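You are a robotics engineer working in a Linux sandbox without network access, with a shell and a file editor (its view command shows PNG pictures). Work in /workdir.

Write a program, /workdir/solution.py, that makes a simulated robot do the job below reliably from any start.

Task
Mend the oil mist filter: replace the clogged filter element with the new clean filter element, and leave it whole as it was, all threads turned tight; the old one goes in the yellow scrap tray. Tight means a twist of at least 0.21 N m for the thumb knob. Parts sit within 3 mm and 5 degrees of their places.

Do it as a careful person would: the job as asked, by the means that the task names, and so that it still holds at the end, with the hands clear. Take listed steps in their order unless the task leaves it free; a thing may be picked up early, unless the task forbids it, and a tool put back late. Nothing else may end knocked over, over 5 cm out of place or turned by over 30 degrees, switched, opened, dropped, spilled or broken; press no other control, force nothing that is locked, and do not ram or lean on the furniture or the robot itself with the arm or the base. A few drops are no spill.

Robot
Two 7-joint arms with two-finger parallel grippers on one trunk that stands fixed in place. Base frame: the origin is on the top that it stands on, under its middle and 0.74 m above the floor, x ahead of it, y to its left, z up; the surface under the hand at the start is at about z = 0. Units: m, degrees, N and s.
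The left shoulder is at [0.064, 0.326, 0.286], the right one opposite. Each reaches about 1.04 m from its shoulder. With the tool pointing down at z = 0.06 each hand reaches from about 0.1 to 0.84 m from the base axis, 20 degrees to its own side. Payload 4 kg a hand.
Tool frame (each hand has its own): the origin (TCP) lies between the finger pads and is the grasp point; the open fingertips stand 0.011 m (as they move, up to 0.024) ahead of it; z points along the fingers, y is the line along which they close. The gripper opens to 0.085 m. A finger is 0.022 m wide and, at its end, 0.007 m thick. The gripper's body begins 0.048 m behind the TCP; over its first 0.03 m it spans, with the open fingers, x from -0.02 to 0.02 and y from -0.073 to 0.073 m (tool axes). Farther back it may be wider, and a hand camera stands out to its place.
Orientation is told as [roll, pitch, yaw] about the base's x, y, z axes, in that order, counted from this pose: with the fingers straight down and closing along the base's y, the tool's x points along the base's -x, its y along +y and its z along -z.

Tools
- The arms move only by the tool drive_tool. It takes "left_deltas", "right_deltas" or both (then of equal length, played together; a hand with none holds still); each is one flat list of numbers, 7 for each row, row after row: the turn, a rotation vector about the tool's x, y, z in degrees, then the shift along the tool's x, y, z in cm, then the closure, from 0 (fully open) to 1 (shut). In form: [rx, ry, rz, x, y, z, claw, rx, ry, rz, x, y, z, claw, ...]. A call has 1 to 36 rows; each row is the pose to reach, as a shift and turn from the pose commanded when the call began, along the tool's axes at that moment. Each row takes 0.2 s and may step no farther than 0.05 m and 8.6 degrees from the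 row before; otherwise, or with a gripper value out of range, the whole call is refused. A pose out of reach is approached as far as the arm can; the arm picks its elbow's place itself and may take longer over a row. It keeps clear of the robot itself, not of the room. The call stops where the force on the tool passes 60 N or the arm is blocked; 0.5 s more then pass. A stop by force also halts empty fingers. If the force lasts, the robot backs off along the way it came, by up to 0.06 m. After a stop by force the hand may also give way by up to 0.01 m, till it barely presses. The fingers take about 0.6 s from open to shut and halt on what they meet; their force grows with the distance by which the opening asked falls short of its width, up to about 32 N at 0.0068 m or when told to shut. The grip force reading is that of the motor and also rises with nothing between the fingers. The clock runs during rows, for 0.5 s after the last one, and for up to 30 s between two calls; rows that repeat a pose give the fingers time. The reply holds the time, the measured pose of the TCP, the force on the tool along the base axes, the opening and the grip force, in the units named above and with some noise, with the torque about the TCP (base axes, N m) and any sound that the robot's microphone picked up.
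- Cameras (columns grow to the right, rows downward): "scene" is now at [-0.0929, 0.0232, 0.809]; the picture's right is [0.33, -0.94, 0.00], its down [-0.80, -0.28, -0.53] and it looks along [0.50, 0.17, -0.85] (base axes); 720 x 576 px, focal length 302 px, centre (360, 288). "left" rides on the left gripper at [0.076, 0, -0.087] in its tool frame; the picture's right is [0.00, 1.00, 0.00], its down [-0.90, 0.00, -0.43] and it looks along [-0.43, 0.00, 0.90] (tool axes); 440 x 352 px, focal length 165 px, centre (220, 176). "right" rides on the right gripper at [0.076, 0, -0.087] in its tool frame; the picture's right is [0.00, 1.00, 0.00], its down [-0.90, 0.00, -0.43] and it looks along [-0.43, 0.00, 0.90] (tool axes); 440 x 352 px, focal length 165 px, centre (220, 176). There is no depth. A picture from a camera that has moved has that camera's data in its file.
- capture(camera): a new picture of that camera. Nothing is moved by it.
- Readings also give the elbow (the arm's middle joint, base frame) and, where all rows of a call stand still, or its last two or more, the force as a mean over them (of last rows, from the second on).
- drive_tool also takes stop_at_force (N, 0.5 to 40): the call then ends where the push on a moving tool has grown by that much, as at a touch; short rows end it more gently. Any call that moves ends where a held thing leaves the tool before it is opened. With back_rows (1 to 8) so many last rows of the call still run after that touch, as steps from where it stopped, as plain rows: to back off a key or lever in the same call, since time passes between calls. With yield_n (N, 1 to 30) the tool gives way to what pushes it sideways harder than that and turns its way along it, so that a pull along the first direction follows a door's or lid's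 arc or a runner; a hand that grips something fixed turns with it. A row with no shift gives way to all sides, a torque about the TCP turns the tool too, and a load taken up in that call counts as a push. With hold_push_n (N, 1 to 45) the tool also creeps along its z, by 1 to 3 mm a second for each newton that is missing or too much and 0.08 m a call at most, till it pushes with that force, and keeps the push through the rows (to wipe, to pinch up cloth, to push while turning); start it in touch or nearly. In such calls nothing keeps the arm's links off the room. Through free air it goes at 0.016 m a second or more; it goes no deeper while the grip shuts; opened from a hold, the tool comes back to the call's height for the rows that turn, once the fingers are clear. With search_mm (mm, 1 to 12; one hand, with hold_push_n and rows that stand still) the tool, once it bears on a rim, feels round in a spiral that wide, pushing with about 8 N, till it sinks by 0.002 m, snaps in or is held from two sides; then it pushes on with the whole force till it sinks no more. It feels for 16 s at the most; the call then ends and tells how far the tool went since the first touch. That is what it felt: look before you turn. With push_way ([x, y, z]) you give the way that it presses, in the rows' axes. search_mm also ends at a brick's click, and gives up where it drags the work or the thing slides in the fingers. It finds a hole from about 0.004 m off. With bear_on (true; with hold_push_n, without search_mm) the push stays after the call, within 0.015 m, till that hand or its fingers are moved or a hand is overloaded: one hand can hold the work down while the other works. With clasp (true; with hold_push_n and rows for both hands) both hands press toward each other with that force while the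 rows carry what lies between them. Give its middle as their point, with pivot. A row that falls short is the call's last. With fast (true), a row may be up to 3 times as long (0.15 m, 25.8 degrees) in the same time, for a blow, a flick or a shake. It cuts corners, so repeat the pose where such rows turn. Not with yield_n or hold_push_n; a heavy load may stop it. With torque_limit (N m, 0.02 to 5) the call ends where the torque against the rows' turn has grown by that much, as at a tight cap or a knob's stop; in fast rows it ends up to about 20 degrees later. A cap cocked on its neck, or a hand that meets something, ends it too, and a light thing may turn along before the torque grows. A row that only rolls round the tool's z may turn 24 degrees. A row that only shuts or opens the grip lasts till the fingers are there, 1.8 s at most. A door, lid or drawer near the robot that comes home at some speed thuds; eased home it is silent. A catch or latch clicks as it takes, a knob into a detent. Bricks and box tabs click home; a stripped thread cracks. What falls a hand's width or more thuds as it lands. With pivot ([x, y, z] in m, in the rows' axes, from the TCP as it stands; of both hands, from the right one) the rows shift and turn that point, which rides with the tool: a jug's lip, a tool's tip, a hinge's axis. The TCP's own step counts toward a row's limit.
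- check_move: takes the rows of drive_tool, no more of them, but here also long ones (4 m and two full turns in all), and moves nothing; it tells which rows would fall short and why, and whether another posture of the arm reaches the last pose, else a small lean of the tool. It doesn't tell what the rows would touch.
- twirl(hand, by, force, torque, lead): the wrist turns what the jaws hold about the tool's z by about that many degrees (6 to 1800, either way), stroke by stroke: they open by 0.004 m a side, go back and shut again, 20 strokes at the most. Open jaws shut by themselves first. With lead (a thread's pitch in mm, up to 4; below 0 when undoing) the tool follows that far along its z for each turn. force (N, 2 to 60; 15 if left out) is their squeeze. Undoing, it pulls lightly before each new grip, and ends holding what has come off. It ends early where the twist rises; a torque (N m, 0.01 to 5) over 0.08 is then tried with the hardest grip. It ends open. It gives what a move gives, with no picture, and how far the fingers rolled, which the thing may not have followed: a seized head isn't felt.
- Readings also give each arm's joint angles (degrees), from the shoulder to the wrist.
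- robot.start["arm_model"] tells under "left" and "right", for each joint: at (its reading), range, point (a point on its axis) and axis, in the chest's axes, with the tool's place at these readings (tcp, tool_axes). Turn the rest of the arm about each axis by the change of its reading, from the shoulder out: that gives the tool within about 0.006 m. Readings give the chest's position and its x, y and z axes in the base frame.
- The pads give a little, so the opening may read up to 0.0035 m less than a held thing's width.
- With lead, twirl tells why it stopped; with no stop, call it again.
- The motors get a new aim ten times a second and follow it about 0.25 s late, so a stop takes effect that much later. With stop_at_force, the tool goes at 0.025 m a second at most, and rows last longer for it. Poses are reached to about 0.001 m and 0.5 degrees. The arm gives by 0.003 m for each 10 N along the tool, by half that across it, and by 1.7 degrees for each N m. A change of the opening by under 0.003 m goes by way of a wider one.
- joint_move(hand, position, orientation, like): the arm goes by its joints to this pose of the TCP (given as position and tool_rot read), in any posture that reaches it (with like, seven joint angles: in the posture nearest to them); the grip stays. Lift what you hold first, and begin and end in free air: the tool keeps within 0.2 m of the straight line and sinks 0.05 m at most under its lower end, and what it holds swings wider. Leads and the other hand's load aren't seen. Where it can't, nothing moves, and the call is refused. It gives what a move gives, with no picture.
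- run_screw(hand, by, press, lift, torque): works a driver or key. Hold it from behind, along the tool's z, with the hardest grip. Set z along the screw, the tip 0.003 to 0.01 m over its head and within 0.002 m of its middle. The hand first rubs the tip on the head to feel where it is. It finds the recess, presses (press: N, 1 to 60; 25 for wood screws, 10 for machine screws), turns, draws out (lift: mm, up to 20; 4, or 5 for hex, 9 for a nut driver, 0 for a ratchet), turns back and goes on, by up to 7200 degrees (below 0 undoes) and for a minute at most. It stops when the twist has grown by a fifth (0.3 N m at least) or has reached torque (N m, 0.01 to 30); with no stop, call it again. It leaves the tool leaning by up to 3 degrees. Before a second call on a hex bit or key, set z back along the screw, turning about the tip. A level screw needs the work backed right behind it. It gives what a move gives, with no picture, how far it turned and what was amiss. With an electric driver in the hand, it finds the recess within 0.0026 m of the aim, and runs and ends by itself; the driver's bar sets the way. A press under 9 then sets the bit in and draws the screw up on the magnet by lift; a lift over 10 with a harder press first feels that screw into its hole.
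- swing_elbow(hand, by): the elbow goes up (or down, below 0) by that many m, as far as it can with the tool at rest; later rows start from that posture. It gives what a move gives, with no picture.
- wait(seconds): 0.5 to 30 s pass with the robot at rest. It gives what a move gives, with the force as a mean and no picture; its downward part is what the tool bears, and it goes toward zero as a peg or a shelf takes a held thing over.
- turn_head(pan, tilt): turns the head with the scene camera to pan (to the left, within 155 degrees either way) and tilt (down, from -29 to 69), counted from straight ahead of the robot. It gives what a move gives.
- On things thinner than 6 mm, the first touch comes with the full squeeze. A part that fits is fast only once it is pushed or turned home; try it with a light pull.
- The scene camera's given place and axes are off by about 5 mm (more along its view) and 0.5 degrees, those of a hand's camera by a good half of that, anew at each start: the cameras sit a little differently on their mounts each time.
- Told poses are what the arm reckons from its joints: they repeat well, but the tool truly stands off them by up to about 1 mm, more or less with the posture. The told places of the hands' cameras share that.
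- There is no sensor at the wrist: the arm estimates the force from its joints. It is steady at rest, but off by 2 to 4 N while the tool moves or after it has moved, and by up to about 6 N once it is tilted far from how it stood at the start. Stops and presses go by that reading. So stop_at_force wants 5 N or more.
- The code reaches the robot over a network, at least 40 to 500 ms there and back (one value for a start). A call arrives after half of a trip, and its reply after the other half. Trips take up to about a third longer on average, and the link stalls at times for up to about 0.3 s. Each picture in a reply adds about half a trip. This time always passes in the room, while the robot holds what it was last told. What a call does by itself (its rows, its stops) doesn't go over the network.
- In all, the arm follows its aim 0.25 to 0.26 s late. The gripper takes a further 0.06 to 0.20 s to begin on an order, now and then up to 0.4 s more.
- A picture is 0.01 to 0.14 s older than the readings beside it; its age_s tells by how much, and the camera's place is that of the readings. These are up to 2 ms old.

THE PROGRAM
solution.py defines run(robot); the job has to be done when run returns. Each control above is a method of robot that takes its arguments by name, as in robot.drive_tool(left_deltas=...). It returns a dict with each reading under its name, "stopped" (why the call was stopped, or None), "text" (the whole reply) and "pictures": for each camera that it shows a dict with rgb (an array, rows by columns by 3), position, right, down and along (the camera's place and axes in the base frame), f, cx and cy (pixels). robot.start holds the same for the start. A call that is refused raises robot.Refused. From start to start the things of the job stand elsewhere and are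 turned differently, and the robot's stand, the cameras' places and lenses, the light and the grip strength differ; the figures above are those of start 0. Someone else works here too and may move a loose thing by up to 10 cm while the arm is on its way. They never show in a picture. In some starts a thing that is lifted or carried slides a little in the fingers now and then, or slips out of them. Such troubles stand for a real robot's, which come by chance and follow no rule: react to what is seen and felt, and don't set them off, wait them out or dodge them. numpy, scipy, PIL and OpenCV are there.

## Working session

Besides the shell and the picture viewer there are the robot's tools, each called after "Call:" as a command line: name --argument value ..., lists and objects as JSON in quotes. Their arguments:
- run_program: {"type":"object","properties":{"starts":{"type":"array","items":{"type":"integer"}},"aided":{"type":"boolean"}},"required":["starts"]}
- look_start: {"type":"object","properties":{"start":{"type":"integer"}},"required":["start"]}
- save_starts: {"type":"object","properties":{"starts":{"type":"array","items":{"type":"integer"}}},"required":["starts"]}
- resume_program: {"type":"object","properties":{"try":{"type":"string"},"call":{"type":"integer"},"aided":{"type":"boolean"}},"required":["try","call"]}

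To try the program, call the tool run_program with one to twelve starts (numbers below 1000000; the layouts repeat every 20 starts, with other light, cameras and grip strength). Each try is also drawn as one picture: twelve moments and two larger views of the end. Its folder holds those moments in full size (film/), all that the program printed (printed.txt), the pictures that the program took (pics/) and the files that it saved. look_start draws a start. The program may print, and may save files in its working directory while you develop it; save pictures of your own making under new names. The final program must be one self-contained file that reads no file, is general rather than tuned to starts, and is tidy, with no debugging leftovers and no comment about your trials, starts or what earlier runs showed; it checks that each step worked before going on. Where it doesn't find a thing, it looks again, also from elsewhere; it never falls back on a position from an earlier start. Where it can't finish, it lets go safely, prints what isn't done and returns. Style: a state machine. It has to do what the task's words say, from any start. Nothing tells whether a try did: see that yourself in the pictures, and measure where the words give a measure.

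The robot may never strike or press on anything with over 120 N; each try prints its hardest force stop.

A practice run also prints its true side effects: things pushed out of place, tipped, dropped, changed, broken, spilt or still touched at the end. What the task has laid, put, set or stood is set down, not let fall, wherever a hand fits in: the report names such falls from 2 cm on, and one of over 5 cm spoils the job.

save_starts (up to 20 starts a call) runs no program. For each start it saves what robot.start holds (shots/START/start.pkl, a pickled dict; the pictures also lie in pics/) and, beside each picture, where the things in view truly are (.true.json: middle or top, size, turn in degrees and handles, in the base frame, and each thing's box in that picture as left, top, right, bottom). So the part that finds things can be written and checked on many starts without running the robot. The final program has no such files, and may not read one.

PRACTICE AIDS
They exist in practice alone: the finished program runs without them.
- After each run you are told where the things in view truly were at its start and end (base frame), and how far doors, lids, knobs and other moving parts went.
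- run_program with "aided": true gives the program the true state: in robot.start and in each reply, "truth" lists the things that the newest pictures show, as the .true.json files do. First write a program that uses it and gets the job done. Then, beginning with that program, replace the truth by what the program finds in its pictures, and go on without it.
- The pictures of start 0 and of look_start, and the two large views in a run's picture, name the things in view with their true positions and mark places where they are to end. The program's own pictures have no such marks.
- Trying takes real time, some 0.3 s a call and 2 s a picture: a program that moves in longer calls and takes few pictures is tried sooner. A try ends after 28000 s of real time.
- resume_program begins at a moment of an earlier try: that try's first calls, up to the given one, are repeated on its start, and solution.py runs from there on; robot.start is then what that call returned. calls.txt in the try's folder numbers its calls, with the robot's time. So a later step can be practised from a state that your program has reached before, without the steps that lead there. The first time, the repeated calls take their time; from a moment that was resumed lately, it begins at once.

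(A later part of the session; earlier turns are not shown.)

```bash
cd /workdir; cat src/b_arm.py
```

```text
# -------------------------------------------------------------------------------------- arms

UPPER_ARM, FOREARM, HAND = 0.4208, 0.3143, 0.3095
WIDE_OPEN = 0.085
CAMERA = np.array([0.076, 0.0, -0.087])
TURN_STEP = 7.0
TOUCH = 5.0
ARRIVED = 0.0025


class Mishap(Exception):
    """A move did not go as meant; the job can go on after a new look."""


class Stuck(Exception):
    """The job cannot be finished."""


def facing(heading):
    """The tool's rotation with the fingers down and the camera on this side."""
    return turn("z", heading) @ FINGERS_DOWN


def in_steps(whole, count):
    return np.linspace(0, whole, int(np.ceil(count)) + 1)[1:]


def finger_reach(opening):
    """How far the fingertips stand ahead of the TCP at this opening."""
    return 0.011 + 0.93 * (np.sqrt(0.05715 ** 2 - (opening / 2 - 0.0049) ** 2) - 0.043)


def hand_boxes(narrow, wide):
    """Half of a hand that works between two openings, as x, y, z ranges in the tool's axes."""
    tips, inner, outer = finger_reach(narrow), narrow / 2, wide / 2
    return np.array([
        [(-0.011, 0.011), (inner, outer + 0.008), (tips - 0.016, tips)],
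        [(-0.012, 0.012), (inner, outer + 0.018), (tips - 0.040, tips - 0.016)],
        [(-0.020, 0.020), (inner, outer + 0.032), (-0.048, tips - 0.040)],
        [(-0.020, 0.020), (0.0, 0.073), (-0.078, -0.048)],
        [(-0.045, 0.045), (0.0, 0.050), (-0.350, -0.078)],
        [(0.045, 0.100), (0.0, 0.035), (-0.190, -0.075)],
    ])


def gaps(boxes, position, rotation, obstacles):
    """The distance from each box of the hand to the nearest obstacle point."""
    near = obstacles[apart(obstacles, position - 0.1 * rotation[:, 2]) < 0.2]
    local = (near - position) @ rotation
    local[:, 1] = abs(local[:, 1])
    outside = np.maximum(np.maximum(boxes[:, None, :, 0] - local, local - boxes[:, None, :, 1]), 0)
    return np.linalg.norm(outside, axis=2).min(axis=1, initial=1.0)


class Link:
    """The robot, with its newest readings."""

    def __init__(self, robot):
        self.robot, self.readings = robot, dict(robot.start)

    def call(self, control, **arguments):
        try:
            reply = getattr(self.robot, control)(**arguments)
        except self.robot.Refused as refusal:
            raise Mishap(f"{control} was refused: {refusal}") from refusal
        self.readings.update(reply)
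        return reply


class Arm:
    """One arm with its gripper and camera."""

    def __init__(self, link, side, rest_azimuth):
        self.link, self.side = link, side
        self.mirror = 1 if side == "right" else -1
        foot = link.readings["arm_model"][side]["point"][0]
        self.shoulder = at_height(foot, 0) + link.readings["chest position"]
        self.rest = self.station(rest_azimuth, 0.32, 0.25), facing(rest_azimuth)
        self.mount, self.calibrated = np.zeros(6), False
        self.opening = WIDE_OPEN

    def reading(self, name):
        return np.array(self.link.readings[f"{self.side}_{name}"], float)

    @property
    def position(self):
        return self.reading("position")

    @property
    def rotation(self):
        return turn("xyz", self.reading("tool_rot")) @ turn("z", 180) @ FINGERS_DOWN

    def azimuth(self, point):
        return bearing(point - self.shoulder)

    def station(self, azimuth, radius, z):
        return at_height(self.shoulder + turn("z", azimuth) @ [radius, 0, 0], z)

    def polar(self, position, rotation):
        """A pose as azimuth, radius and height about the shoulder, the hand's twist, and its lean."""
        azimuth = self.azimuth(position)
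        local = turn("z", -azimuth) @ rotation
        lean = tipped(-local[:, 2])
        twist = bearing(lean.T @ local[:, 0])
        return np.array([azimuth, apart(position, self.shoulder), position[2], twist, *to_rotvec(lean)])

    def twist(self, position, rotation):
        """How far the hand's camera side is turned from pointing away from the shoulder."""
        return self.polar(position, rotation)[3]

    def posture(self, position, rotation):
        """The joint angles for a pose with the elbow up, or None if it is out of reach."""
        wrist = position - HAND * rotation[:, 2] - self.shoulder
        stretch = np.linalg.norm(wrist)
        if not 0.25 < stretch < 0.728:
            return None
        at_elbow = (UPPER_ARM ** 2 + FOREARM ** 2 - stretch ** 2) / (2 * UPPER_ARM * FOREARM)
        at_shoulder = (UPPER_ARM ** 2 + stretch ** 2 - FOREARM ** 2) / (2 * UPPER_ARM * stretch)
        bend = 180 - np.degrees(np.arccos(at_elbow))
        pitch = np.degrees(np.arccos(wrist[2] / stretch) - np.arccos(at_shoulder))
        hand = turn("yz", [pitch + bend, bearing(wrist)]).T @ rotation @ turn("z", 180)
        swivel, flex = bearing(hand[:, 2]), np.degrees(np.arccos(np.clip(hand[2, 2], -1, 1)))
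        roll = bearing(turn("yz", [flex, swivel]).T @ hand[:, 0])
        if flex > 114 or max(abs(swivel), abs(roll), abs(bearing(wrist))) > 165:
            return None
        angles = np.array([bearing(wrist), pitch, 0, bend, -swivel, flex, -roll])
        angles[::2] *= self.mirror
        return angles

    def column(self):
        socket = grid([-0.062], span(-0.028, 0.028), span(0.01, 0.08))
        body = lathe((0, 0.1), (0.16, 0.1), (0.26, 0.13), (0.34, 0.12))
        return np.concatenate([body, socket]) + at_height(self.shoulder, 0)

    def resting_room(self):
        """Points round the room that the arm takes up while it rests."""
        hand, elbow = self.rest[0], self.shoulder + UPPER_ARM * UP
        return [tube(self.shoulder, elbow, 0.14), tube(elbow, hand + HAND * UP, 0.14),
                tube(hand - 0.04 * UP, hand + HAND * UP, 0.2)]

    def links(self):
        elbow, wrist = self.reading("elbow"), self.position - HAND * self.rotation[:, 2]
        return [tube(self.shoulder, elbow, 0.12), tube(elbow, wrist, 0.11)]

    def hand(self):
        """The corners of the hand's boxes, with a margin, from the fingertips back."""
        width = float(self.reading("grip_width"))
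        return [(grid(*box) * [1, side, 1]) @ self.rotation.T + self.position
                for box in hand_boxes(width, width) + [-0.003, 0.003] for side in (1, -1)]

    def drive(self, steps, **options):
        """Play rows of turn and shift in the tool's axes; gives why it stopped, if it did."""
        closure = np.clip(1 - self.opening / WIDE_OPEN, 0, 1)
        rows = np.concatenate([[*step[:3], *100 * step[3:], closure] for step in steps])
        reply = self.link.call("drive_tool", **{f"{self.side}_deltas": rows.tolist()}, **options)
        if "left the tool" in (reply["stopped"] or ""):
            raise Mishap("a part left the fingers")
        return reply["stopped"]

    def step_to(self, position, rotation):
        return np.r_[to_rotvec(self.rotation.T @ rotation), (position - self.position) @ self.rotation]

    def move(self, position, rotation=None, step=0.01, guard=None, within=ARRIVED):
        """Go straight to a pose. With a guard force, stop at a touch and tell if there was one."""
        rotation = self.rotation if rotation is None else rotation
        options = {} if guard is None else {"stop_at_force": guard}
        for _ in range(2):
            whole = self.step_to(position, rotation)
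            count = max(np.linalg.norm(whole[:3]) / TURN_STEP, np.linalg.norm(whole[3:]) / step)
            stopped = self.drive(in_steps(whole, np.clip(count, 1, 36)), **options)
            if stopped and guard is not None:
                return True
            if stopped:
                raise Mishap(f"the {self.side} arm was stopped: {stopped}")
            if np.linalg.norm(position - self.position) < within:
                return False
        raise Mishap(f"the {self.side} arm fell short of its aim")

    def route(self, position, rotation, radius):
        """Close poses that lead there on an arc round the shoulder, no wider than this radius."""
        stops = np.repeat([self.polar(self.position, self.rotation), self.polar(position, rotation)], 2, axis=0)
        stops[1:3, 1] = np.minimum(stops[1:3, 1], radius)
        poses = []
        for here, there in zip(stops, stops[1:]):
            change = there - here
            length = np.linalg.norm([np.radians(change[0]) * max(here[1], there[1]), *change[1:3]])
            angle = np.linalg.norm([abs(change[0]) + abs(change[3]), *change[4:]])
            for azimuth, reach, z, twist, *lean in here + in_steps(change, max(length / 0.03, angle / TURN_STEP)):
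                poses.append((self.station(azimuth, reach, z), turn("z", azimuth) @ from_rotvec(lean) @ facing(twist)))
        return poses

    def follow(self, poses):
        """Go through close poses, a few at a time, keeping the elbow up; tells if it got there."""
        self.raise_elbow()
        for first in range(0, len(poses), 12):
            stretch = poses[first:first + 12]
            stopped = self.drive([self.step_to(*pose) for pose in stretch])
            if stopped:
                raise Mishap(f"the {self.side} arm was stopped: {stopped}")
            self.raise_elbow()
            if np.linalg.norm(stretch[-1][0] - self.position) > 0.015:
                return False
        if poses and np.linalg.norm(poses[-1][0] - self.position) > ARRIVED:
            self.move(*poses[-1])
        return True

    def raise_elbow(self, swivel=35):
        if abs(self.reading("joint angles")[2]) > swivel:
            self.link.call("swing_elbow", hand=self.side, by=0.3)

    def roll(self, angle, advance=0.0, **options):
        """Roll about the tool's z, going so far along it."""
        return self.drive(in_steps(np.r_[angle * UP, advance * UP], max(2, abs(angle) / 20)), **options)

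    def grip(self, opening):
        self.opening = min(opening, WIDE_OPEN)
        self.drive([np.zeros(6)])

    def swing(self, position, rotation):
        """Go to a pose by the joints, ending with the elbow up."""
        posture = self.posture(position, rotation)
        if posture is None:
            raise Mishap(f"a pose is out of the {self.side} arm's reach")
        told = rotation @ FINGERS_DOWN @ turn("z", 180)
        yaw = bearing(told[:, 0])
        unturned = turn("z", -yaw) @ told
        roll, pitch = bearing(unturned[1, 1:] * [1, -1]), bearing(unturned[::2, 0] * [1, -1])
        reply = self.link.call("joint_move", hand=self.side, position=position.tolist(),
                               orientation=[float(roll), float(pitch), float(yaw)],
                               like=posture.tolist())
        if reply["stopped"]:
            raise Mishap(f"the {self.side} arm was stopped: {reply['stopped']}")
```

```bash
cd /workdir; sed -n 1,500p src/c_job.py
```

```text
# ------------------------------------------------------------------------------------- bench

CLEAR_HEIGHT = 0.168
FAINT_SCORE, FAIR_SCORE, GOOD_SCORE, PLAIN_SCORE = 0.22, 0.3, 0.42, 0.6
PERCH_DOUBT = 0.15  # a part seen on top of another may be no more than that one's outline


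def is_upright(part):
    return part.rotation[2, 2] > 0.995


def is_level(rotation):
    """Whether a part in this attitude stands or lies square on a level top."""
    return not 0.001 < abs(rotation[2, 2]) < 0.9999


def is_perched(thing):
    return thing.points()[:, 2].min() > PLATE_TOP + 0.008


def half_height(part, rotation):
    """How high a part's middle is over its lowest point."""
    level = np.hypot(rotation[0, 2], rotation[1, 2])
    return (part.height * abs(rotation[2, 2]) + part.diameter * level) / 2


def in_sight(view):
    """The middle and the radius of the stretch of bench that a camera shows well."""
    return view.position, 1.1 * view.position[2]


class Bench:
    """What is known of the things on the table, kept up to date from pictures."""

    def __init__(self, link, arms):
        self.link, self.arms = link, arms
        self.parts = make_parts()
        self.stand, self.tray, self.leaflet = make_furniture()
        self.stack = list(self.parts[1:])
        self.head_post = [lathe((0, 0.12), (0.04, 0.12)), tube([0, 0, 0.1], [-0.15, 0, 0.75], 0.07),
                          grid(span(-0.06, 0.07), [-0.035, 0, 0.035], span(0, 0.17, 0.02))]
        self.corners = np.array([[-0.3, -0.7], [0.9, 1.1]])  # near right and far left
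        self.clutter = None

    def around(self, centre, radius, step, heights):
        """A grid of places over the table, within a square about this centre."""
        xs, ys = np.clip([centre[:2] - radius, centre[:2] + radius], *self.corners + [[0.012], [-0.012]]).T
        return grid(span(*xs, step), span(*ys, step), heights)

    def known(self, things, but=None):
        return [thing for thing in things if thing is not but and thing.centre is not None]

    def loose_parts(self):
        return [part for part in self.known(self.parts) if part not in self.stack]

    def stand_middle(self):
        """The stand's foot ring and rod."""
        if self.stand.centre is None:
            return []
        return [lathe((PLATE_TOP, 0.07), (0.044, 0.07)) + self.stand.centre,
                lathe((0.044, 0.007), (ROD_TOP, 0.007)) + self.stand.centre]

    def obstacles(self, arm, but):
        """Points on everything that this arm's hand has to keep off."""
        other, = (each for each in self.arms if each is not arm)
        things = self.known([*self.parts, self.stand, self.tray, self.leaflet], but)
        xs, ys, zs = (span(*ends, 0.02) for ends in (*self.corners.T, (0, 0.6)))
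        walls = [grid(xs, ys[:1], zs), grid(xs[-1:], ys, zs)]
        robot = self.head_post + [arm.column(), other.column()] + other.resting_room()
        return np.concatenate([thing.points() for thing in things] + self.stand_middle() + walls + robot)

    def capture(self, arm=None):
        """A new view from a hand's camera or, with no arm, from the head's."""
        camera = arm.side if arm else "scene"
        picture = self.link.call("capture", camera=camera)["pictures"][camera]
        robot = list(self.head_post)
        for each in self.arms:
            robot += [each.column()] + (each.hand()[:8] if each is arm else each.links() + each.hand())
        return View(picture, arm.mount if arm else np.zeros(6), robot)

    def masked(self, views, thing, perched=False):
        """The views with the robot left out and, unless the thing sits on them, the other things."""
        clouds, plates = [], []
        if not perched:
            others = self.known([*self.parts, self.leaflet], thing)
            clouds = [other.points() for other in others] + self.stand_middle()
        if not perched and isinstance(thing, Part):
            side = grid([-0.069, 0.069], [0.061, 0.069], [0, PLATE_TOP]) @ self.stand.rotation.T
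            clouds += [side @ turn("z", yaw) + self.stand.centre for yaw in range(0, 360, 90)]
            plates = [self.stand.points()]
        return [view.hide(clouds, plates) for view in views]

    def note(self, thing, centre, rotation):
        thing.centre, thing.rotation = centre, rotation
        if thing is self.stand:
            for part in self.stack:
                part.centre, part.rotation = at_height(centre, part.seat), np.eye(3)

    def likeness(self, view, thing, slack=0.003):
        """The score for a thing being just where it is thought to be."""
        views = self.masked([view], thing, is_perched(thing))
        return match(views, thing, thing.centre[None], thing.rotation, slack)[0]

    def find_flat(self, view, thing, middle, radius):
        """The (score, centre, rotation) of the stand, the tray or the leaflet."""
        yaws = {self.stand: range(0, 90, 9), self.tray: range(0, 180, 9), self.leaflet: range(-32, 33, 4)}
        views = self.masked([view], thing)
        rough, centre, rotation = search(views, thing, self.around(middle, radius, 0.01, [0]),
                                         [turn("z", yaw) for yaw in yaws[thing]], 0.01, shortlist=None)
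        fine, centre, rotation = refine(views, thing, centre, rotation, spin=8)
        return rough if thing is self.leaflet else fine, centre, rotation

    def find_again(self, view, thing, radius):
        """The (score, centre, rotation) of a thing that may have been slid along the table."""
        if not isinstance(thing, Part):
            return self.find_flat(view, thing, thing.centre, radius)
        views = self.masked([view], thing, is_perched(thing))
        centres = self.around(thing.centre, radius, 0.004, [thing.centre[2]])
        _, centre, rotation = search(views, thing, centres, [thing.rotation], 0.004)
        return refine(views, thing, centre, rotation)

    def find_anyhow(self, views, part, middle, radius, ruled_out=()):
        """The (score, centre, rotation) of a part that may stand, lean or lie, or sit on something."""
        attitudes = [turn("yz", [tilt, yaw]) for tilt, yaws in (
            (0, [0]), (22, range(0, 360, 60)), (60, range(0, 360, 30)), (90, range(0, 180, 15)))
            for yaw in yaws]

        def rough(centres, rotation, perched):
            for place in ruled_out:
                centres = centres[apart(centres, place) > 0.03]
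            if not len(centres):
                return []
            score, centre, _ = search(views, part, centres, [rotation], 0.004)
            return [(score - PERCH_DOUBT * perched, centre, rotation, perched)]

        def fine(centre, rotation, perched):
            score, *pose = refine(self.masked(views, part, perched), part, centre, rotation,
                                  rise=0.005, tilt=0 if is_level(rotation) else 12, spin=12)
            return score - PERCH_DOUBT * perched, *pose

        def merit(find):
            return find[0] + 0.08 * is_level(find[2])

        finds = []
        self.masked(views, part)
        for attitude in attitudes if len(views) > 1 else filter(is_level, attitudes):
            heights = half_height(part, attitude) + span(0, PLATE_TOP)
            finds += rough(self.around(middle, radius, 0.005, heights), attitude, False)
        if part.handled:
            self.masked(views, part, perched=True)
            for attitude in attitudes[:7]:
                finds += rough(self.perches(part), attitude, True)
        return max((fine(*find[1:]) for find in sorted(finds, key=merit)[-5:]), key=merit)

    def perches(self, part):
        """Places for a part's middle on the filter and on the loose parts."""
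        lowest = max([part.seat] + [other.seat + part.height / 2 for other in self.stack
                                    if self.parts.index(other) > self.parts.index(part)])
        heights = span(lowest, max(lowest, ROD_TOP + part.height / 2), 0.005)
        return np.concatenate([self.around(self.stand.centre, 0.025, 0.005, heights)] + [
            self.around(other.centre, 0.02, 0.005, [other.points()[:, 2].max() + part.height / 2])
            for other in self.loose_parts() if other.colour != part.colour])

    def refresh(self, view, but=None):
        """Follow the things that are plainly no longer where they were; tells if there were any."""
        moved = False
        for thing in self.known([self.stand, self.tray, *self.loose_parts()], but):
            if self.likeness(view, thing, 0.012) > 0.5 or sample(view.seen, view.project(thing.points())).mean() < 0.6:
                continue
            score, centre, rotation = self.find_again(view, thing, 0.12)
            if score > PLAIN_SCORE and apart(centre, thing.centre) > 0.03 * view.depth(centre):
                self.note(thing, centre, rotation)
                moved = True
        return moved

    def sight_stand(self, view):
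        """Measure the stand from close above; tells how far it has moved."""
        score, centre, rotation = self.find_again(view, self.stand, 0.12)
        if score < GOOD_SCORE:
            raise Mishap("the filter stand is not under the hand")
        shift = apart(centre, self.stand.centre)
        if shift > 0.0008:
            self.note(self.stand, centre, rotation)
        return shift

    def map_table(self, view):
        """Find the table's corners, and note where it is not seen to be bare wood."""
        relief = cv2.morphologyEx(view.log[..., 1], cv2.MORPH_GRADIENT, np.ones((3, 3), np.uint8))
        coloured = sum(view.maps[colour] for colour in ("grey", "blue", "red", "yellow"))
        xs, ys = (span(*ends, 0.003) for ends in self.corners.T)
        places = grid(xs, ys, [0]).reshape(len(xs), len(ys), 3)
        bare = sample(np.float32((coloured < 0.5) & (relief < 0.22)), view.project(places)) > 0.5
        broad = cv2.morphologyEx(np.uint8(bare), cv2.MORPH_OPEN, np.ones((31, 31), np.uint8)) > 0
        if broad.any():
            self.corners = np.percentile(places[broad, :2], [0.5, 99.5], axis=0)
        on_table = np.all(places[..., :2] == np.clip(places[..., :2], *self.corners), axis=2)
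        self.clutter = places[on_table & ~bare]

    def free_spots(self, part, worker):
        """Places on the table for a part: roomy ones near the filter come first."""
        spots = self.around(worker.shoulder, 0.64, 0.01, [0])
        reach = apart(spots, worker.shoulder)
        inside = (self.arms[0].shoulder[1] < spots[:, 1]) & (spots[:, 1] < self.corners[1, 1] - 0.1)
        spots = spots[(0.29 < reach) & (reach < 0.64) & (spots[:, 0] > 0.13) & inside]
        obstacles = self.obstacles(worker, part)
        low = np.concatenate([self.clutter, obstacles[obstacles[:, 2] < 0.1]])
        tall = obstacles[(0.1 <= obstacles[:, 2]) & (obstacles[:, 2] < 0.2)]
        room = np.minimum(cKDTree(low[:, :2]).query(spots[:, :2])[0] - part.diameter / 2,
                          cKDTree(tall[:, :2]).query(spots[:, :2])[0] - 0.08)
        order = np.argsort(apart(spots, self.stand.centre) - 15 * np.minimum(room, 0.05))
        return spots[order[room[order] > 0.012]]

    def tray_spots(self, arm):
        """Places on the tray's floor that this arm reaches, from the middle outward."""
        spots = grid(span(-0.04, 0.04, 0.02), [-0.018, 0, 0.018], [TRAY_FLOOR])
        spots = spots[np.argsort(apart(spots, UP))] @ self.tray.rotation.T + self.tray.centre
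        return [spot for spot in spots if 0.245 < apart(spot, arm.shoulder) < 0.68]

    def over_stand(self, part):
        return apart(part.centre, self.stand.centre) < 0.03 and part.centre[2] > 0.05

    def in_tray(self, part):
        local = (part.centre - self.tray.centre) @ self.tray.rotation
        return np.all(abs(local) < [0.058, 0.04, 0.04])

    def out_of_the_way(self, part):
        others = self.known([*self.parts, self.tray], part)
        return (apart(part.centre, self.stand.centre) > 0.1
                and all(apart(part.centre, other.centre) > 0.065 for other in others))


# --------------------------------------------------------------------------------------- job

THREAD_PITCH = 0.001
THREAD_START = 0.143
TIGHT_TORQUE = 0.4
GRIP_SLACK = 0.018
VISITS_PER_STEP = 16
VIEW_SHIFTS = (0, 0), (-0.09, 0.07), (-0.09, -0.07), (0, -0.08), (0, 0.08), (-0.15, 0), (0.07, 0)
FIRST_LOOKS = 3  # views that are to be had with both arms at rest


class Goal(Enum):
    TABLE = "stand the {} on the table"
    TRAY = "put the {} in the scrap tray"
    ROD = "fit the {} on the filter"


class State(Enum):
    SURVEY = auto()
    CALIBRATE = auto()
    NEXT_STEP = auto()
    APPROACH = auto()
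    SEARCH = auto()
    STUDY = auto()
    GRASP = auto()
    UNSCREW = auto()
    LIFT = auto()
    TURN_UP = auto()
    SET_DOWN = auto()
    MOUNT = auto()
    TIGHTEN = auto()
    CHECK_SEAT = auto()
    RECOVER = auto()
    GIVE_UP = auto()
    FINISH = auto()
    DONE = auto()


class Job:
    """The state machine: each state is the method of its name and gives the next state."""

    def __init__(self, robot):
        self.link = Link(robot)
        self.arms = Arm(self.link, "right", 16), Arm(self.link, "left", 59)
        self.bench = Bench(self.link, self.arms)
        self.clean, self.clogged, *covers = self.bench.parts
        self.knob = covers[-1]
        self.steps = ([(self.clean, Goal.TABLE)] + [(part, Goal.TABLE) for part in covers[::-1]]
                      + [(self.clogged, Goal.TRAY)] + [(part, Goal.ROD) for part in (self.clean, *covers)]
                      + [(self.clogged, Goal.TRAY)])
        self.worker = self.arm = self.arms[0]  # the arm for the filter, and the one now at work
        self.hold = None                       # the held part's centre and rotation in the tool's axes
        self.begin_step()

    def begin_step(self):
        self.part, self.goal = self.steps[0]
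        self.aim = None                        # the pose in which the part is to be grasped
        self.width = self.part.diameter        # how wide the part is between the fingers
        self.least_score = GOOD_SCORE          # what a find of the part has to reach
        self.ruled_out, self.misses = [], []   # where it was not seen, and where it was not felt
        self.faint_finds, self.failed_grasps, self.failed_spots = [], [], []
        self.visits = Counter()

    def run(self):
        state = State.SURVEY
        while state is not State.DONE:
            name = state.name.lower()
            self.visits[state] += 1
            try:
                if self.visits[state] > VISITS_PER_STEP:
                    raise Stuck("this was tried too often")
                state = getattr(self, name)()
            except Mishap as mishap:
                print(f"In {name}: {mishap}")
                if state not in (State.SURVEY, State.FINISH):
                    state = State.RECOVER
            except Stuck as reason:
                print(f"In {name}: {reason}")
                state = State.GIVE_UP

    # ------------------------------------------------------------------------------ states

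    def survey(self):
        """Clear the view and find the table, the leaflet, the filter and the tray."""
        for arm in self.arms:
            arm.move(arm.station(arm.azimuth(arm.position), 0.28, 0.26), step=0.03)
            arm.swing(*arm.rest)
        bench = self.bench
        for count, view in enumerate(self.lookouts(), 1):
            if bench.clutter is None:
                bench.map_table(view)
            for thing in (bench.leaflet, bench.stand, bench.tray):
                if thing.centre is None:
                    score, centre, rotation = bench.find_flat(view, thing, *in_sight(view))
                    if score > GOOD_SCORE:
                        bench.note(thing, centre, rotation)
            wanted = [bench.stand, bench.tray] + [bench.leaflet] * (count < FIRST_LOOKS)
            if bench.known(wanted) == wanted:
                return State.CALIBRATE
        raise Stuck("the filter or the scrap tray was not found")

    def calibrate(self):
        """Look at the filter from several sides: this gives its axis and the camera's true mount."""
        bench, stand = self.bench, self.bench.stand
        arm = self.worker = self.choose_worker()
        self.travel(arm, *self.over_rod(0.2))
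        views = [bench.capture(arm)]
        if bench.sight_stand(views[0]) > 0.03:
            return State.CALIBRATE
        arm.move(*self.over_rod(0.182), step=0.02)
        low, high = self.sweep()
        for angle in (0, high, low - high):
            arm.roll(-angle)
            views.append(bench.capture(arm))
        things = [stand] + [part for part in bench.stack if part is self.knob]

        def model(changes):
            outlines = []
            for view in views:
                view.correct(changes[3:])
                outlines += [(view, thing.colour, thing.corners @ (turn("z", changes[2]) @ thing.rotation).T
                              + thing.centre + [*changes[:2], 0]) for thing in things]
            return outlines

        bench.masked(views, stand, perched=True)
        changes = fit(model, [0.01, 0.01, 5] + [0.003] * 3 + [0.3] * 3)
        model(changes)
        bench.note(stand, stand.centre + [*changes[:2], 0], turn("z", changes[2]) @ stand.rotation)
        if min(bench.likeness(view, stand) for view in views) < GOOD_SCORE:
            return State.CALIBRATE
        arm.mount, arm.calibrated = changes[3:], True
        return State.SEARCH if self.part.centre is None else State.APPROACH

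    def next_step(self):
        self.steps.pop(0)
        if not self.steps:
            return State.FINISH
        self.begin_step()
        return State.APPROACH

    def approach(self):
        """Come down over the part in two stages, making sure at each that it is still there."""
        bench, part = self.bench, self.part
        self.worker = self.choose_worker()
        if not self.worker.calibrated:
            return State.CALIBRATE
        arm, position, rotation, self.width = self.plan_grasp()
        self.aim = position, rotation
        reach = position - part.centre
        self.travel(arm, position, rotation)
        for close in (False, True):
            if close and arm.move(part.centre + reach + 0.045 * UP, rotation, step=0.015,
                                  guard=10 if part.strayed else None):
                raise Mishap(f"the hand met something over the {part.name}")
            view = bench.capture(arm)
            if not close and bench.refresh(view, but=part):
                return State.APPROACH
            if part in bench.stack:
                if bench.sight_stand(view) > 0.01:
                    return State.APPROACH
                break
            if is_level(part.rotation) and not is_perched(part):
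                score, centre, _ = bench.find_again(view, part, 0.12)
                if score < FAIR_SCORE and self.visits[State.STUDY] < 2:
                    return State.STUDY
                if score > FAIR_SCORE:
                    shift, part.centre = apart(centre, part.centre), centre
                    if shift > 0.012:
                        return State.STUDY
            if close and part.strayed and part.ledge:
                part.upturned = on_end(part.rotation) and shows_underside(view, part)
            if self.goal_is_met(handy=arm is self.worker and rotation[2, 2] < -0.995):
                return State.NEXT_STEP
        self.aim = part.centre + reach, rotation
        return State.UNSCREW if part is self.knob and self.is_centred() else State.GRASP

    def search(self):
        """Look for the part from one place after another; failing that, take up the best faint find."""
        bench, part = self.bench, self.part
        finds = []
        for view in self.lookouts() if len(self.ruled_out) < 5 else ():
            bench.refresh(view, but=part)
            finds.append(bench.find_anyhow([view], part, *in_sight(view), self.ruled_out + self.phantoms()))
            score, centre, rotation = max(finds, key=lambda find: find[0])
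            if score > (PLAIN_SCORE if len(finds) < FIRST_LOOKS else GOOD_SCORE):
                bench.note(part, centre, rotation)
                return State.STUDY
        if self.least_score == FAINT_SCORE or not self.faint_finds + finds:
            raise Stuck(f"the {part.name} was not found")
        bench.note(part, *max(self.faint_finds + finds, key=lambda find: find[0])[1:])
        self.least_score, self.ruled_out, self.misses = FAINT_SCORE, [], []
        return State.STUDY

    def study(self):
        """Tell from three close views just where the part is and how it lies."""
        bench, part = self.bench, self.part
        self.ruled_out.append(part.centre)
        arm, stations = self.viewpoints(part.centre)
        views = []
        for position, rotation in stations:
            self.travel(arm, position, rotation)
            views.append(bench.capture(arm))
        if not views:
            return State.SEARCH
        score, centre, rotation = bench.find_anyhow(views, part, part.centre, 0.13, self.phantoms())
        if score < self.least_score:
            self.faint_finds.append((score + 0.05 * len(views), centre, rotation))
            return State.SEARCH
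        self.ruled_out, part.strayed = [], True
        axis = rotation[:, 2] * np.sign(rotation[2, 2] or 1)
        bench.note(part, centre, tipped(axis if axis[2] < 0.985 else UP))
        if is_level(part.rotation):
            levels = np.array([TRAY_FLOOR] if bench.in_tray(part) else [0, PLATE_TOP])
            error = min(centre[2] - half_height(part, part.rotation) - levels, key=abs)
            part.centre = centre - error * UP * (error < 0.0075)
        seated = self.is_centred() and abs(centre[2] - part.seat) < 0.003
        if self.goal is Goal.ROD and seated and part is not self.knob and not self.visits[State.CHECK_SEAT]:
            return State.CHECK_SEAT
        return State.APPROACH

    def grasp(self):
        arm, (position, rotation) = self.arm, self.aim
        self.misses.append(self.part.centre)
        self.close_on_part(position, rotation)
        self.misses = []
        offset = (self.part.centre - arm.position) @ arm.rotation
        self.hold = offset * [1, 0, 1], rotation.T @ self.part.rotation
        return State.LIFT

    def unscrew(self):
        """Undo the knob stroke by stroke, until it follows a light pull."""
        arm, knob = self.arm, self.knob
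        low, high = self.sweep()
        arm.roll(arm.twist(arm.position, arm.rotation) - low)
        self.close_on_part(*self.over_rod(self.grasp_height(knob), low))
        offset = (knob.centre - arm.position) @ arm.rotation
        rise = THREAD_PITCH * (high - low) / 360
        for _ in range(int(0.011 / rise)):
            if arm.roll(low - high, -rise):
                raise Mishap("the hand was stopped while undoing the knob")
            knob.centre = knob.centre + rise * UP
            if knob.centre[2] - knob.height / 2 > THREAD_START - 0.0015 and self.follows_pull():
                self.hold = offset * [1, 0, 1], FINGERS_DOWN
                return State.LIFT
            arm.grip(knob.diameter + 0.012)
            arm.roll(high - low)
            arm.grip(0)
        raise Mishap("the knob has not come off")

    def lift(self):
        """Take the part up, and choose by how it lies in the hand what to do with it."""
        arm, part, axis = self.arm, self.part, self.hold[1][:, 2]
        on_rod = self.bench.over_stand(part)
        self.unstack()
        top = at_height(arm.position, max(self.safe_height(arm), arm.position[2]))
        if arm.move(top, step=0.02, guard=15 if on_rod else None):
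            self.check_grip()
            arm.move(self.aim[0], step=0.003, guard=TOUCH)
            self.release(part.centre)
            raise Mishap(f"the {part.name} caught on the rod")
        self.check_grip()
        self.aim = None
        if part.upturned or abs(axis[0]) > 0.7 and part is not self.clogged:
            return State.TURN_UP
        ready = self.goal is Goal.ROD and arm is self.worker and axis[2] < -0.995
        return State.MOUNT if ready else State.SET_DOWN
```

```bash
cd /workdir; sed -n 500,980p src/c_job.py
```

```text
    def turn_up(self):
        """Hand a lying or upturned part over, top first, to the other hand held level."""
        giver, part = self.arm, self.part
        taker, = (arm for arm in self.arms if arm is not giver)
        meeting, across = np.array([0.35, 0.06, 0.265]), np.array([0.0, taker.mirror, 0.0])
        giving = facing(bearing(across))
        if on_end(self.hold[1]):
            giving = pointing(-across, [0.6, 0, 1])
        axis = giving @ self.hold[1][:, 2]
        axis *= np.sign(axis @ across)
        giving = Rotation.align_vectors([across], [axis])[0].as_matrix() @ giving
        taking = pointing(across, giving[:, 1] * np.sign(giving[0, 1]))
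        give_at = meeting - giving @ self.hold[0]
        take_at = meeting - (self.grasp_height(part) - part.centre[2]) * across
        self.travel(giver, *giver.rest)
        self.pass_over(taker, take_at - 0.06 * across, taking)
        self.pass_over(giver, give_at + 0.03 * across, giving)
        giver.move(give_at, giving)
        self.check_grip()
        taker.grip(part.diameter + 2 * GRIP_SLACK)
        if taker.move(take_at, taking, step=0.004, guard=10):
            raise Mishap("the hands touched")
        taker.grip(0)
        if not self.grips_part(taker):
            taker.grip(part.diameter + 2 * GRIP_SLACK)
            raise Mishap(f"the second hand missed the {part.name}")
        self.arm, self.hold = taker, ((meeting - take_at) @ taking, FINGERS_DOWN)
        giver.grip(part.diameter + GRIP_SLACK)
        self.part_hands()
        return State.SET_DOWN

    def set_down(self):
        """Set the part in the tray or on a free spot, by touch, and see that it stays."""
        bench, arm, part = self.bench, self.arm, self.part
        centre, position, rotation = self.plan_place()
        self.failed_spots.append(centre)
        self.travel(arm, position, rotation)
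        if bench.refresh(self.look_past_part(), but=part):
            return State.SET_DOWN
        arm.move(position + 0.032 * UP, rotation, step=0.012)
        if not arm.move(position - 0.016 * UP, rotation, step=0.0025, guard=TOUCH):
            raise Mishap(f"the {part.name} met no support")
        if arm.position[2] > position[2] + 0.022:
            raise Mishap(f"something is under the {part.name}")
        self.release(centre)
        view = bench.capture(arm)
        score, part.centre, _ = bench.find_again(view, part, 0.02)
        if score < FAIR_SCORE or apart(part.centre, centre) > 0.012:
            return State.STUDY
        part.resting = True
        return State.NEXT_STEP if self.goal_is_met(handy=True) else State.APPROACH

    def mount(self):
        """Lower the part over the rod, feeling for the hole wherever it stops short."""
        bench, arm, part = self.bench, self.arm, self.part
        self.travel(arm, *self.over_rod(0))
        view = self.look_past_part()
        if bench.sight_stand(view) > 0.01:
            return State.MOUNT if self.choose_worker() is arm else State.SET_DOWN
        if self.visits[State.SET_DOWN] % 3 < 2 and not self.measure_hold(view):
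            return State.SET_DOWN
        seat, tolerance, widths = at_height(bench.stand.centre, part.seat), 0.003, (3, 4, 5, 0)
        if part is self.knob:
            seat[2], widths = THREAD_START + part.height / 2, (3, 0)
            tolerance = -np.inf if self.visits[State.TIGHTEN] else 0.0002
        position, rotation = self.carrying_pose(seat, arm.azimuth(seat))
        above = at_height(position, arm.position[2] - 0.006)
        arm.move(above, rotation)
        for width in widths:
            arm.move(at_height(arm.position, position[2] - 0.012), rotation, step=0.003, guard=TOUCH)
            if arm.position[2] < position[2] + tolerance or not width:
                break
            arm.roll(0, hold_push_n=8, search_mm=width)
        if arm.position[2] > position[2] + 0.004:
            self.rise(arm, guard=15)
            return State.SET_DOWN
        if part is self.knob:
            return State.TIGHTEN
        self.release(seat)
        return State.CHECK_SEAT

    def tighten(self):
        """Start the knob on its thread, run it down, and finish at the set torque."""
        arm, knob = self.arm, self.knob
        low, high = self.sweep()
        arm.roll(-low, 0.0015)
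        if self.follows_pull():
            return State.MOUNT if self.visits[State.TIGHTEN] % 2 else State.SET_DOWN
        foot = THREAD_START + THREAD_PITCH * low / 360
        self.hold = None
        self.bench.note(knob, at_height(self.bench.stand.centre, foot + knob.height / 2), np.eye(3))
        arm.grip(knob.diameter + 0.012)
        arm.move(*self.over_rod(self.grasp_height(knob), low))
        fall = THREAD_PITCH * (high - low) / 360
        while knob.centre[2] - fall > knob.seat + THREAD_PITCH / 2:
            arm.roll(low - high)
            arm.grip(0)
            stopped = arm.roll(high - low, fall, torque_limit=0.3)
            arm.grip(knob.diameter + 0.012)
            knob.centre = knob.centre - fall * UP
            if stopped:
                break
        arm.roll(low)
        arm.raise_elbow(15)
        for _ in range(4):
            reply = self.link.call("twirl", hand=arm.side, by=720, force=20, torque=TIGHT_TORQUE,
                                   lead=1000 * THREAD_PITCH)
            if "rose to the torque" in (reply["stopped"] or ""):
                arm.opening = knob.diameter + GRIP_SLACK
                return State.CHECK_SEAT
        raise Mishap("the knob did not come tight")

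    def check_seat(self):
        """See that the part is centred on the rod, and feel that its top is as low as it should be."""
        bench, arm, part = self.bench, self.worker, self.part
        self.travel(arm, *self.over_rod(0))
        view = bench.capture(arm)
        bench.sight_stand(view)
        bench.note(part, at_height(bench.stand.centre, part.seat), np.eye(3))
        if bench.likeness(view, part) < FAIR_SCORE:
            return State.STUDY
        arm.opening = 0.018
        position, rotation = self.over_rod(part.seat + part.height / 2 + finger_reach(arm.opening))
        arm.move(position + 0.02 * UP, rotation)
        touched = arm.move(position - 0.005 * UP, rotation, step=0.002, guard=TOUCH)
        seated = touched and abs(arm.position[2] - position[2]) < 0.0022
        arm.move(position + 0.02 * UP, rotation)
        if not seated:
            return State.STUDY
        bench.stack.append(part)
        return State.NEXT_STEP

    def recover(self):
        """After a mishap, get clear and go on from where the part really is."""
        arm, part = self.arm, self.part
        self.link.call("wait", seconds=1.5)
        if self.aim is not None:
            self.failed_grasps.append(self.aim[1])
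            self.aim = None
        if self.hold is not None and not self.grips_part(arm):
            self.hold, part.centre = None, at_height(arm.position, part.height / 2)
            self.failed_spots = []
        if self.hold is None:
            arm.grip(self.width + GRIP_SLACK)
        if apart(*(each.position for each in self.arms)) < 0.17:
            self.part_hands()
        self.rise(arm, guard=15)
        if self.visits[State.RECOVER] > 1:
            self.bench.refresh(next(self.lookouts()), but=part)
        if self.hold is not None:
            return State.SET_DOWN
        if part.centre is None or len(self.ruled_out) > 1:
            return State.SEARCH
        if part in self.bench.stack and len(self.failed_grasps) > 1:
            self.unstack()
        return State.APPROACH if part in self.bench.stack else State.STUDY

    def give_up(self):
        """Set down what is held, bring the hands clear and tell what is left to do."""
        if self.steps and self.goal is Goal.TRAY and self.hold is None and self.bench.in_tray(self.part):
            if not self.ruled_out:
                return State.NEXT_STEP
        for action in (self.set_down, self.lower_here, self.clear_hands):
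            if self.hold is not None or action == self.clear_hands:
                try:
                    action()
                except (Mishap, Stuck) as trouble:
                    print(f"While letting go: {trouble}")
        left = dict.fromkeys(goal.value.format(part.name) for part, goal in self.steps)
        print(f"Not done: {'; '.join(left) or 'move the hands clear'}.")
        return State.DONE

    def finish(self):
        self.clear_hands()
        print("The filter is whole and tight, with the clean element in it and the old one in the tray.")
        return State.DONE

    # ---------------------------------------------------------------------------- planning

    def choose_worker(self):
        """The arm that can stand upright over the filter, from its foot to above the rod."""
        centre = self.bench.stand.centre
        for arm in self.arms:
            rotation = facing(arm.azimuth(centre))
            if all(arm.posture(at_height(centre, z), rotation) is not None for z in (0.09, 0.24)):
                return arm
        raise Stuck("the filter is out of reach")

    def over_rod(self, z, twist=0):
        centre = self.bench.stand.centre
        return at_height(centre, z), facing(self.worker.azimuth(centre) + twist)

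    def sweep(self):
        """The least and the greatest twist to which the hand is free to turn on the knob."""
        obstacles = self.bench.obstacles(self.worker, self.knob)
        obstacles = obstacles[obstacles[:, 2] > CLEAR_HEIGHT]
        boxes = hand_boxes(self.knob.diameter, WIDE_OPEN)
        limits = []
        for way in (-1, 1):
            blocked = (twist for twist in range(45, 125, 5)
                       if gaps(boxes, *self.over_rod(0.17, way * (twist + 5)), obstacles).min() < 0.02)
            limits.append(way * next(blocked, 125))
        return limits

    def phantoms(self):
        """Places where the fingers have missed the part more than once."""
        return [place for place in self.misses if sum(apart(place, other) < 0.02 for other in self.misses) > 1]

    def is_centred(self):
        return apart(self.part.centre, self.bench.stand.centre) < 0.004 and is_upright(self.part)

    def goal_is_met(self, handy):
        """Whether the part may stay where it was just seen; handy if it is easy to take from there."""
        part = self.part
        if self.goal is Goal.TRAY:
            return part.resting and self.bench.in_tray(part)
        clear = part.resting or self.bench.out_of_the_way(part)
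        return self.goal is Goal.TABLE and handy and clear and is_upright(part)

    @staticmethod
    def tip_level(part):
        """How high the fingertips are over the middle of a part that is held by its upper end."""
        return max(0.002 - part.height / 2, part.height / 2 - 0.024)

    def grasp_height(self, part):
        return part.centre[2] + self.tip_level(part) + finger_reach(part.diameter)

    def safe_height(self, arm):
        """The TCP's height at which the hand and its load pass over the filter."""
        if self.hold is None or arm is not self.arm:
            return CLEAR_HEIGHT + 0.022
        return CLEAR_HEIGHT + self.hold[0][2] + half_height(self.part, self.hold[1]) + 0.002

    def awkwardness(self, arm, position, rotation, width, obstacles):
        """The cost of grasping or releasing the part in this pose; infinite if it cannot be done."""
        overhead = at_height(position, CLEAR_HEIGHT + self.part.height)
        if arm.posture(position, rotation) is None or arm.posture(overhead, rotation) is None:
            return np.inf
        boxes = hand_boxes(width, min(width + GRIP_SLACK, WIDE_OPEN))
        lowest = position[2] + min((grid(*boxes[0]) * [1, side, 1] @ rotation[2]).min() for side in (1, -1))
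        room = gaps(boxes, position, rotation, obstacles[obstacles[:, 2] > lowest])
        room = np.minimum(room, gaps(boxes, overhead, rotation, obstacles[obstacles[:, 2] > CLEAR_HEIGHT]))
        if lowest < 0 or room.min() < 0.001:
            return np.inf
        failures = sum(abs(rotation[:, 1] @ failed[:, 1]) > 0.9 for failed in self.failed_grasps)
        tight = ramp(room, np.array([0.008, 0.008, 0.01, 0.015, 0.025, 0.025]), 0).sum()
        return 4 * tight + 3 * failures + (arm.twist(position, rotation) / 70) ** 2

    def grasps(self, arm):
        """The (position, rotation, width, cost) of each way to close the fingers on the part."""
        part, axis = self.part, self.part.rotation[:, 2]
        if on_end(part.rotation):
            upward = axis * np.sign(axis[2])
            tips = part.centre + self.tip_level(part) * upward
            ways = [(tips, tipped(upward) @ turn("z", arm.azimuth(tips) + twist), part.diameter, 0)
                    for twist in range(-135, 136, 15)]
        else:
            inset = max(part.height / 2 - 0.015, 0) * (part is not self.clogged)
            ways = [(part.centre + inset * end - depth * UP, turn("z", bearing(end)), part.diameter, cost)
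                    for end in (axis, -axis) for depth, cost in ((0.011, 0), (0.003, 3))]
            upward = unit(UP - axis[2] * axis)
            ways += [(part.centre, pointing(upward, np.cross(end, UP)), part.height, 7) for end in (axis, -axis)]
        for tips, frame, width, cost in ways:
            for lean in (0, -10, 10, -20, 20, -30, 30):
                rotation = frame @ FINGERS_DOWN @ turn("y", lean)
                slant = np.sin(np.radians(lean))
                corner = frame @ [0.014 * slant, 0, 0.011 * abs(slant)]
                yield (tips + corner - finger_reach(width) * rotation[:, 2], rotation, width,
                       cost + 2 * (lean != 0) + abs(lean) / 10)

    def plan_grasp(self):
        """The (arm, position, rotation, width) that suit the part best."""
        if self.part in self.bench.stack:
            return self.worker, *self.over_rod(self.grasp_height(self.part)), self.part.diameter
        options = []
        for arm in self.arms:
            obstacles = self.bench.obstacles(arm, self.part)
            detour = 3 * (arm is not self.worker) + 9 * (self.goal is Goal.TRAY and not self.bench.tray_spots(arm))
            options += [(self.awkwardness(arm, *grasp, obstacles) + cost + detour, arm, *grasp)
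                        for *grasp, cost in self.grasps(arm)]
        for cost, arm, position, rotation, width in sorted(options, key=lambda option: option[0]):
            if np.isfinite(cost) and self.has_way(arm, position, rotation):
                return arm, position, rotation, width
        raise Stuck(f"no hand can get at the {self.part.name}")

    def carrying_pose(self, centre, heading):
        """The tool's pose that has the held part's middle at centre, and its axis upright or level."""
        offset, attitude = self.hold
        axis = FINGERS_DOWN @ attitude[:, 2]
        upward = axis * np.sign(axis[2]) if on_end(attitude) else UP - axis[2] * axis
        rotation = turn("z", heading) @ tipped(upward).T @ FINGERS_DOWN
        position = centre - rotation @ offset
        foot = centre[2] - half_height(self.part, rotation @ attitude)
        tips = position[2] + finger_reach(self.width) * rotation[2, 2] - 0.011 * abs(rotation[2, 0])
        return position + max(foot + 0.0005 - tips, 0) * UP, rotation

    def plan_place(self):
        """Where the held part is to rest, and the tool's pose for it."""
        bench, arm, part = self.bench, self.arm, self.part
        obstacles = bench.obstacles(arm, part)
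        spots = [spot for spot in bench.free_spots(part, self.worker) if 0.2 < apart(spot, arm.shoulder) < 0.68]
        if self.goal is Goal.TRAY:
            spots = bench.tray_spots(arm) + spots
        for failed in self.failed_spots:
            spots = [spot for spot in spots if apart(spot, failed) > (0.015 if spot[2] else 0.05)]
        for spot in spots[:300]:
            centre = spot + (part.height if on_end(self.hold[1]) else part.diameter) / 2 * UP
            poses = [self.carrying_pose(centre, arm.azimuth(spot) + twist) for twist in range(-120, 121, 20)]
            costs = [self.awkwardness(arm, *pose, self.width, obstacles) for pose in poses]
            if np.isfinite(min(costs)) and self.has_way(arm, *poses[np.argmin(costs)]):
                return centre, *poses[np.argmin(costs)]
        raise Stuck(f"there is no room for the {part.name}")

    def viewpoints(self, centre):
        """An arm and up to three of its poses that look at this place from different sides."""
        def behind_filter(pose):
            sight = np.linspace(centre, (centre + pose[0] + pose[1] @ CAMERA) / 2, 8)
            distances = apart(sight, self.bench.stand.centre)
            return distances[0] > 0.035 > distances.min()

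        plans = []
        for arm in sorted(self.arms, key=lambda each: each is not self.worker):
            azimuth, radius = arm.azimuth(centre), np.clip(apart(centre, arm.shoulder), 0.24, 0.66)
            middle = arm.station(azimuth, radius, self.safe_height(arm))
            obstacles = self.bench.obstacles(arm, self.part)
            poses = [(middle + turn("z", azimuth) @ [*shift, 0], facing(azimuth)) for shift in VIEW_SHIFTS]
            poses = [pose for pose in sorted(poses, key=behind_filter) if self.can_visit(arm, *pose, obstacles)]
            merit = min(len(poses), 3) - 20 * round(apart(middle, centre), 3) if poses else -np.inf
            plans.append((merit, arm, poses[2::-1]))
        return max(plans, key=lambda plan: plan[0])[1:]

    def can_visit(self, arm, position, rotation, obstacles):
        return (arm.posture(position, rotation) is not None
                and gaps(hand_boxes(WIDE_OPEN, WIDE_OPEN), position, rotation, obstacles).min() > 0.015
                and self.has_way(arm, position, rotation))

    def ways(self, arm, position, rotation):
        """Routes to high over a pose, the widest first, each with the hand's room along it."""
        end = at_height(position, max(position[2], self.safe_height(arm)))
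        obstacles = self.bench.obstacles(arm, self.part)
        obstacles = obstacles[obstacles[:, 2] > CLEAR_HEIGHT]
        boxes = hand_boxes(WIDE_OPEN, WIDE_OPEN)
        for radius in (1, 0.5, 0.42, 0.34, 0.27):
            poses = arm.route(end, rotation, radius)
            yield poses, np.array([gaps(boxes, *pose, obstacles).min() for pose in poses])

    def has_way(self, arm, position, rotation):
        return any(np.all(room > 0.002) for _, room in self.ways(arm, position, rotation))

    # ------------------------------------------------------------------------------ moving

    def rise(self, arm, guard=None):
        if arm.position[2] < self.safe_height(arm) - 0.003:
            if arm.move(at_height(arm.position, self.safe_height(arm)), step=0.03, guard=guard, within=0.02):
                raise Mishap("the hand is held down")

    def send_to_rest(self, arm):
        if apart(arm.position, arm.rest[0]) > 0.02:
            self.pass_over(arm, *arm.rest)

    def clear_hands(self):
        for arm in self.arms:
            self.send_to_rest(arm)

    def travel(self, arm, position, rotation):
        """Put the other arm to rest, and bring this one high over a pose."""
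        for other in self.arms:
            if other is not arm:
                self.send_to_rest(other)
        self.arm = arm
        self.pass_over(arm, position, rotation)
        if self.hold is not None:
            self.check_grip()

    def pass_over(self, arm, position, rotation):
        """Go round the shoulder to high over a pose, drawing the hand in as far as the way needs."""
        def tightness(way):
            return round((ramp(way[1], 0.03, 0) ** 2 + 5 * (way[1] < 0.002)).sum(), 1)

        self.rise(arm)
        if self.hold is None or arm is not self.arm:
            arm.opening = WIDE_OPEN
        for widest in (0, 2, 4):
            poses, _ = min(list(self.ways(arm, position, rotation))[widest:], key=tightness)
            if arm.follow(poses):
                return
        raise Mishap(f"the {arm.side} arm found no way")

    def part_hands(self):
        """Draw the idle hand back from a handover and bring it to rest."""
        idle, = (arm for arm in self.arms if arm is not self.arm)
        idle.move(idle.position - 0.05 * idle.rotation[:, 2])
        self.send_to_rest(idle)

    def lookouts(self):
        """Views of the table: from the head, from the hands at rest, then from many other places."""
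        self.clear_hands()
        self.link.call("turn_head", pan=10, tilt=64)
        yield self.bench.capture()
        yield from map(self.bench.capture, self.arms)
        right, left = self.arms
        for arm, azimuth, radius in ((right, 45, 0.35), (right, 65, 0.45), (right, 65, 0.62), (right, 45, 0.52),
                                     (right, 10, 0.55), (right, 10, 0.25), (left, -55, 0.3), (left, -10, 0.26),
                                     (left, 40, 0.26), (left, 80, 0.26), (left, 40, 0.5)):
            pose = arm.station(azimuth, radius, 0.22), facing(azimuth)
            if self.can_visit(arm, *pose, self.bench.obstacles(arm, self.part)):
                self.travel(arm, *pose)
                yield self.bench.capture(arm)

    # ---------------------------------------------------------------------------- handling

    def unstack(self):
        self.part.handled, self.part.resting = True, False
        if self.part in self.bench.stack:
            self.bench.stack.remove(self.part)

    def grips_part(self, arm):
        return abs(arm.reading("grip_width") - self.width + 0.001) < 0.0045

    def check_grip(self):
        if not self.grips_part(self.arm):
            raise Mishap(f"the {self.part.name} is not in the fingers")

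    def close_on_part(self, position, rotation):
        arm = self.arm
        arm.opening = min(self.width + GRIP_SLACK, WIDE_OPEN)
        arm.move(position + (0.006 + min(2 * half_height(self.part, self.part.rotation), 0.036)) * UP, rotation)
        if arm.move(position, rotation, step=0.004, guard=8) and arm.position[2] > position[2] + 0.003:
            raise Mishap(f"the fingers met something over the {self.part.name}")
        arm.grip(0)
        self.check_grip()

    def release(self, centre):
        arm, part = self.arm, self.part
        axis = arm.rotation @ self.hold[1][:, 2]
        self.bench.note(part, centre, tipped(UP if on_end(self.hold[1]) else at_height(axis, 0)))
        self.hold, self.failed_spots = None, []
        arm.grip(self.width + GRIP_SLACK)
        arm.move(arm.position + 0.05 * UP, step=0.015)
        arm.grip(WIDE_OPEN)

    def follows_pull(self):
        """Whether the gripped knob comes along when the hand draws back a little."""
        before = self.arm.position[2]
        self.arm.roll(0, -0.005)
        if self.arm.position[2] > before + 0.002:
            return True
        self.arm.roll(0, 0.005)
        return False

    def look_past_part(self):
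        arm, (offset, attitude) = self.arm, self.hold
        self.bench.note(self.part, arm.position + arm.rotation @ offset, arm.rotation @ attitude)
        return self.bench.capture(arm)

    def measure_hold(self, view):
        """See how the part sits in the fingers by now; tells whether that is well enough."""
        arm, part = self.arm, self.part
        views = self.bench.masked([view], part, perched=True)
        slid = part.centre + np.outer(span(-0.016, 0.016, 0.002), arm.rotation[:, 2])
        _, centre, _ = search(views, part, slid, [part.rotation], 0.002)
        score, centre, _ = refine(views, part, centre, part.rotation, rise=0.005)
        slide = (centre - part.centre) @ arm.rotation * [1, 0, 1]
        slide *= (abs(slide) > 0.003) & (score > FAIR_SCORE)
        self.hold = self.hold[0] + slide, self.hold[1]
        return not slide.any() if part is self.knob else abs(slide[0]) < 0.005

    def lower_here(self):
        arm = self.arm
        arm.move(at_height(arm.position, finger_reach(0)), step=0.004, guard=TOUCH)
        self.release(arm.position + arm.rotation @ self.hold[0])


def run(robot):
    Job(robot).run()
```

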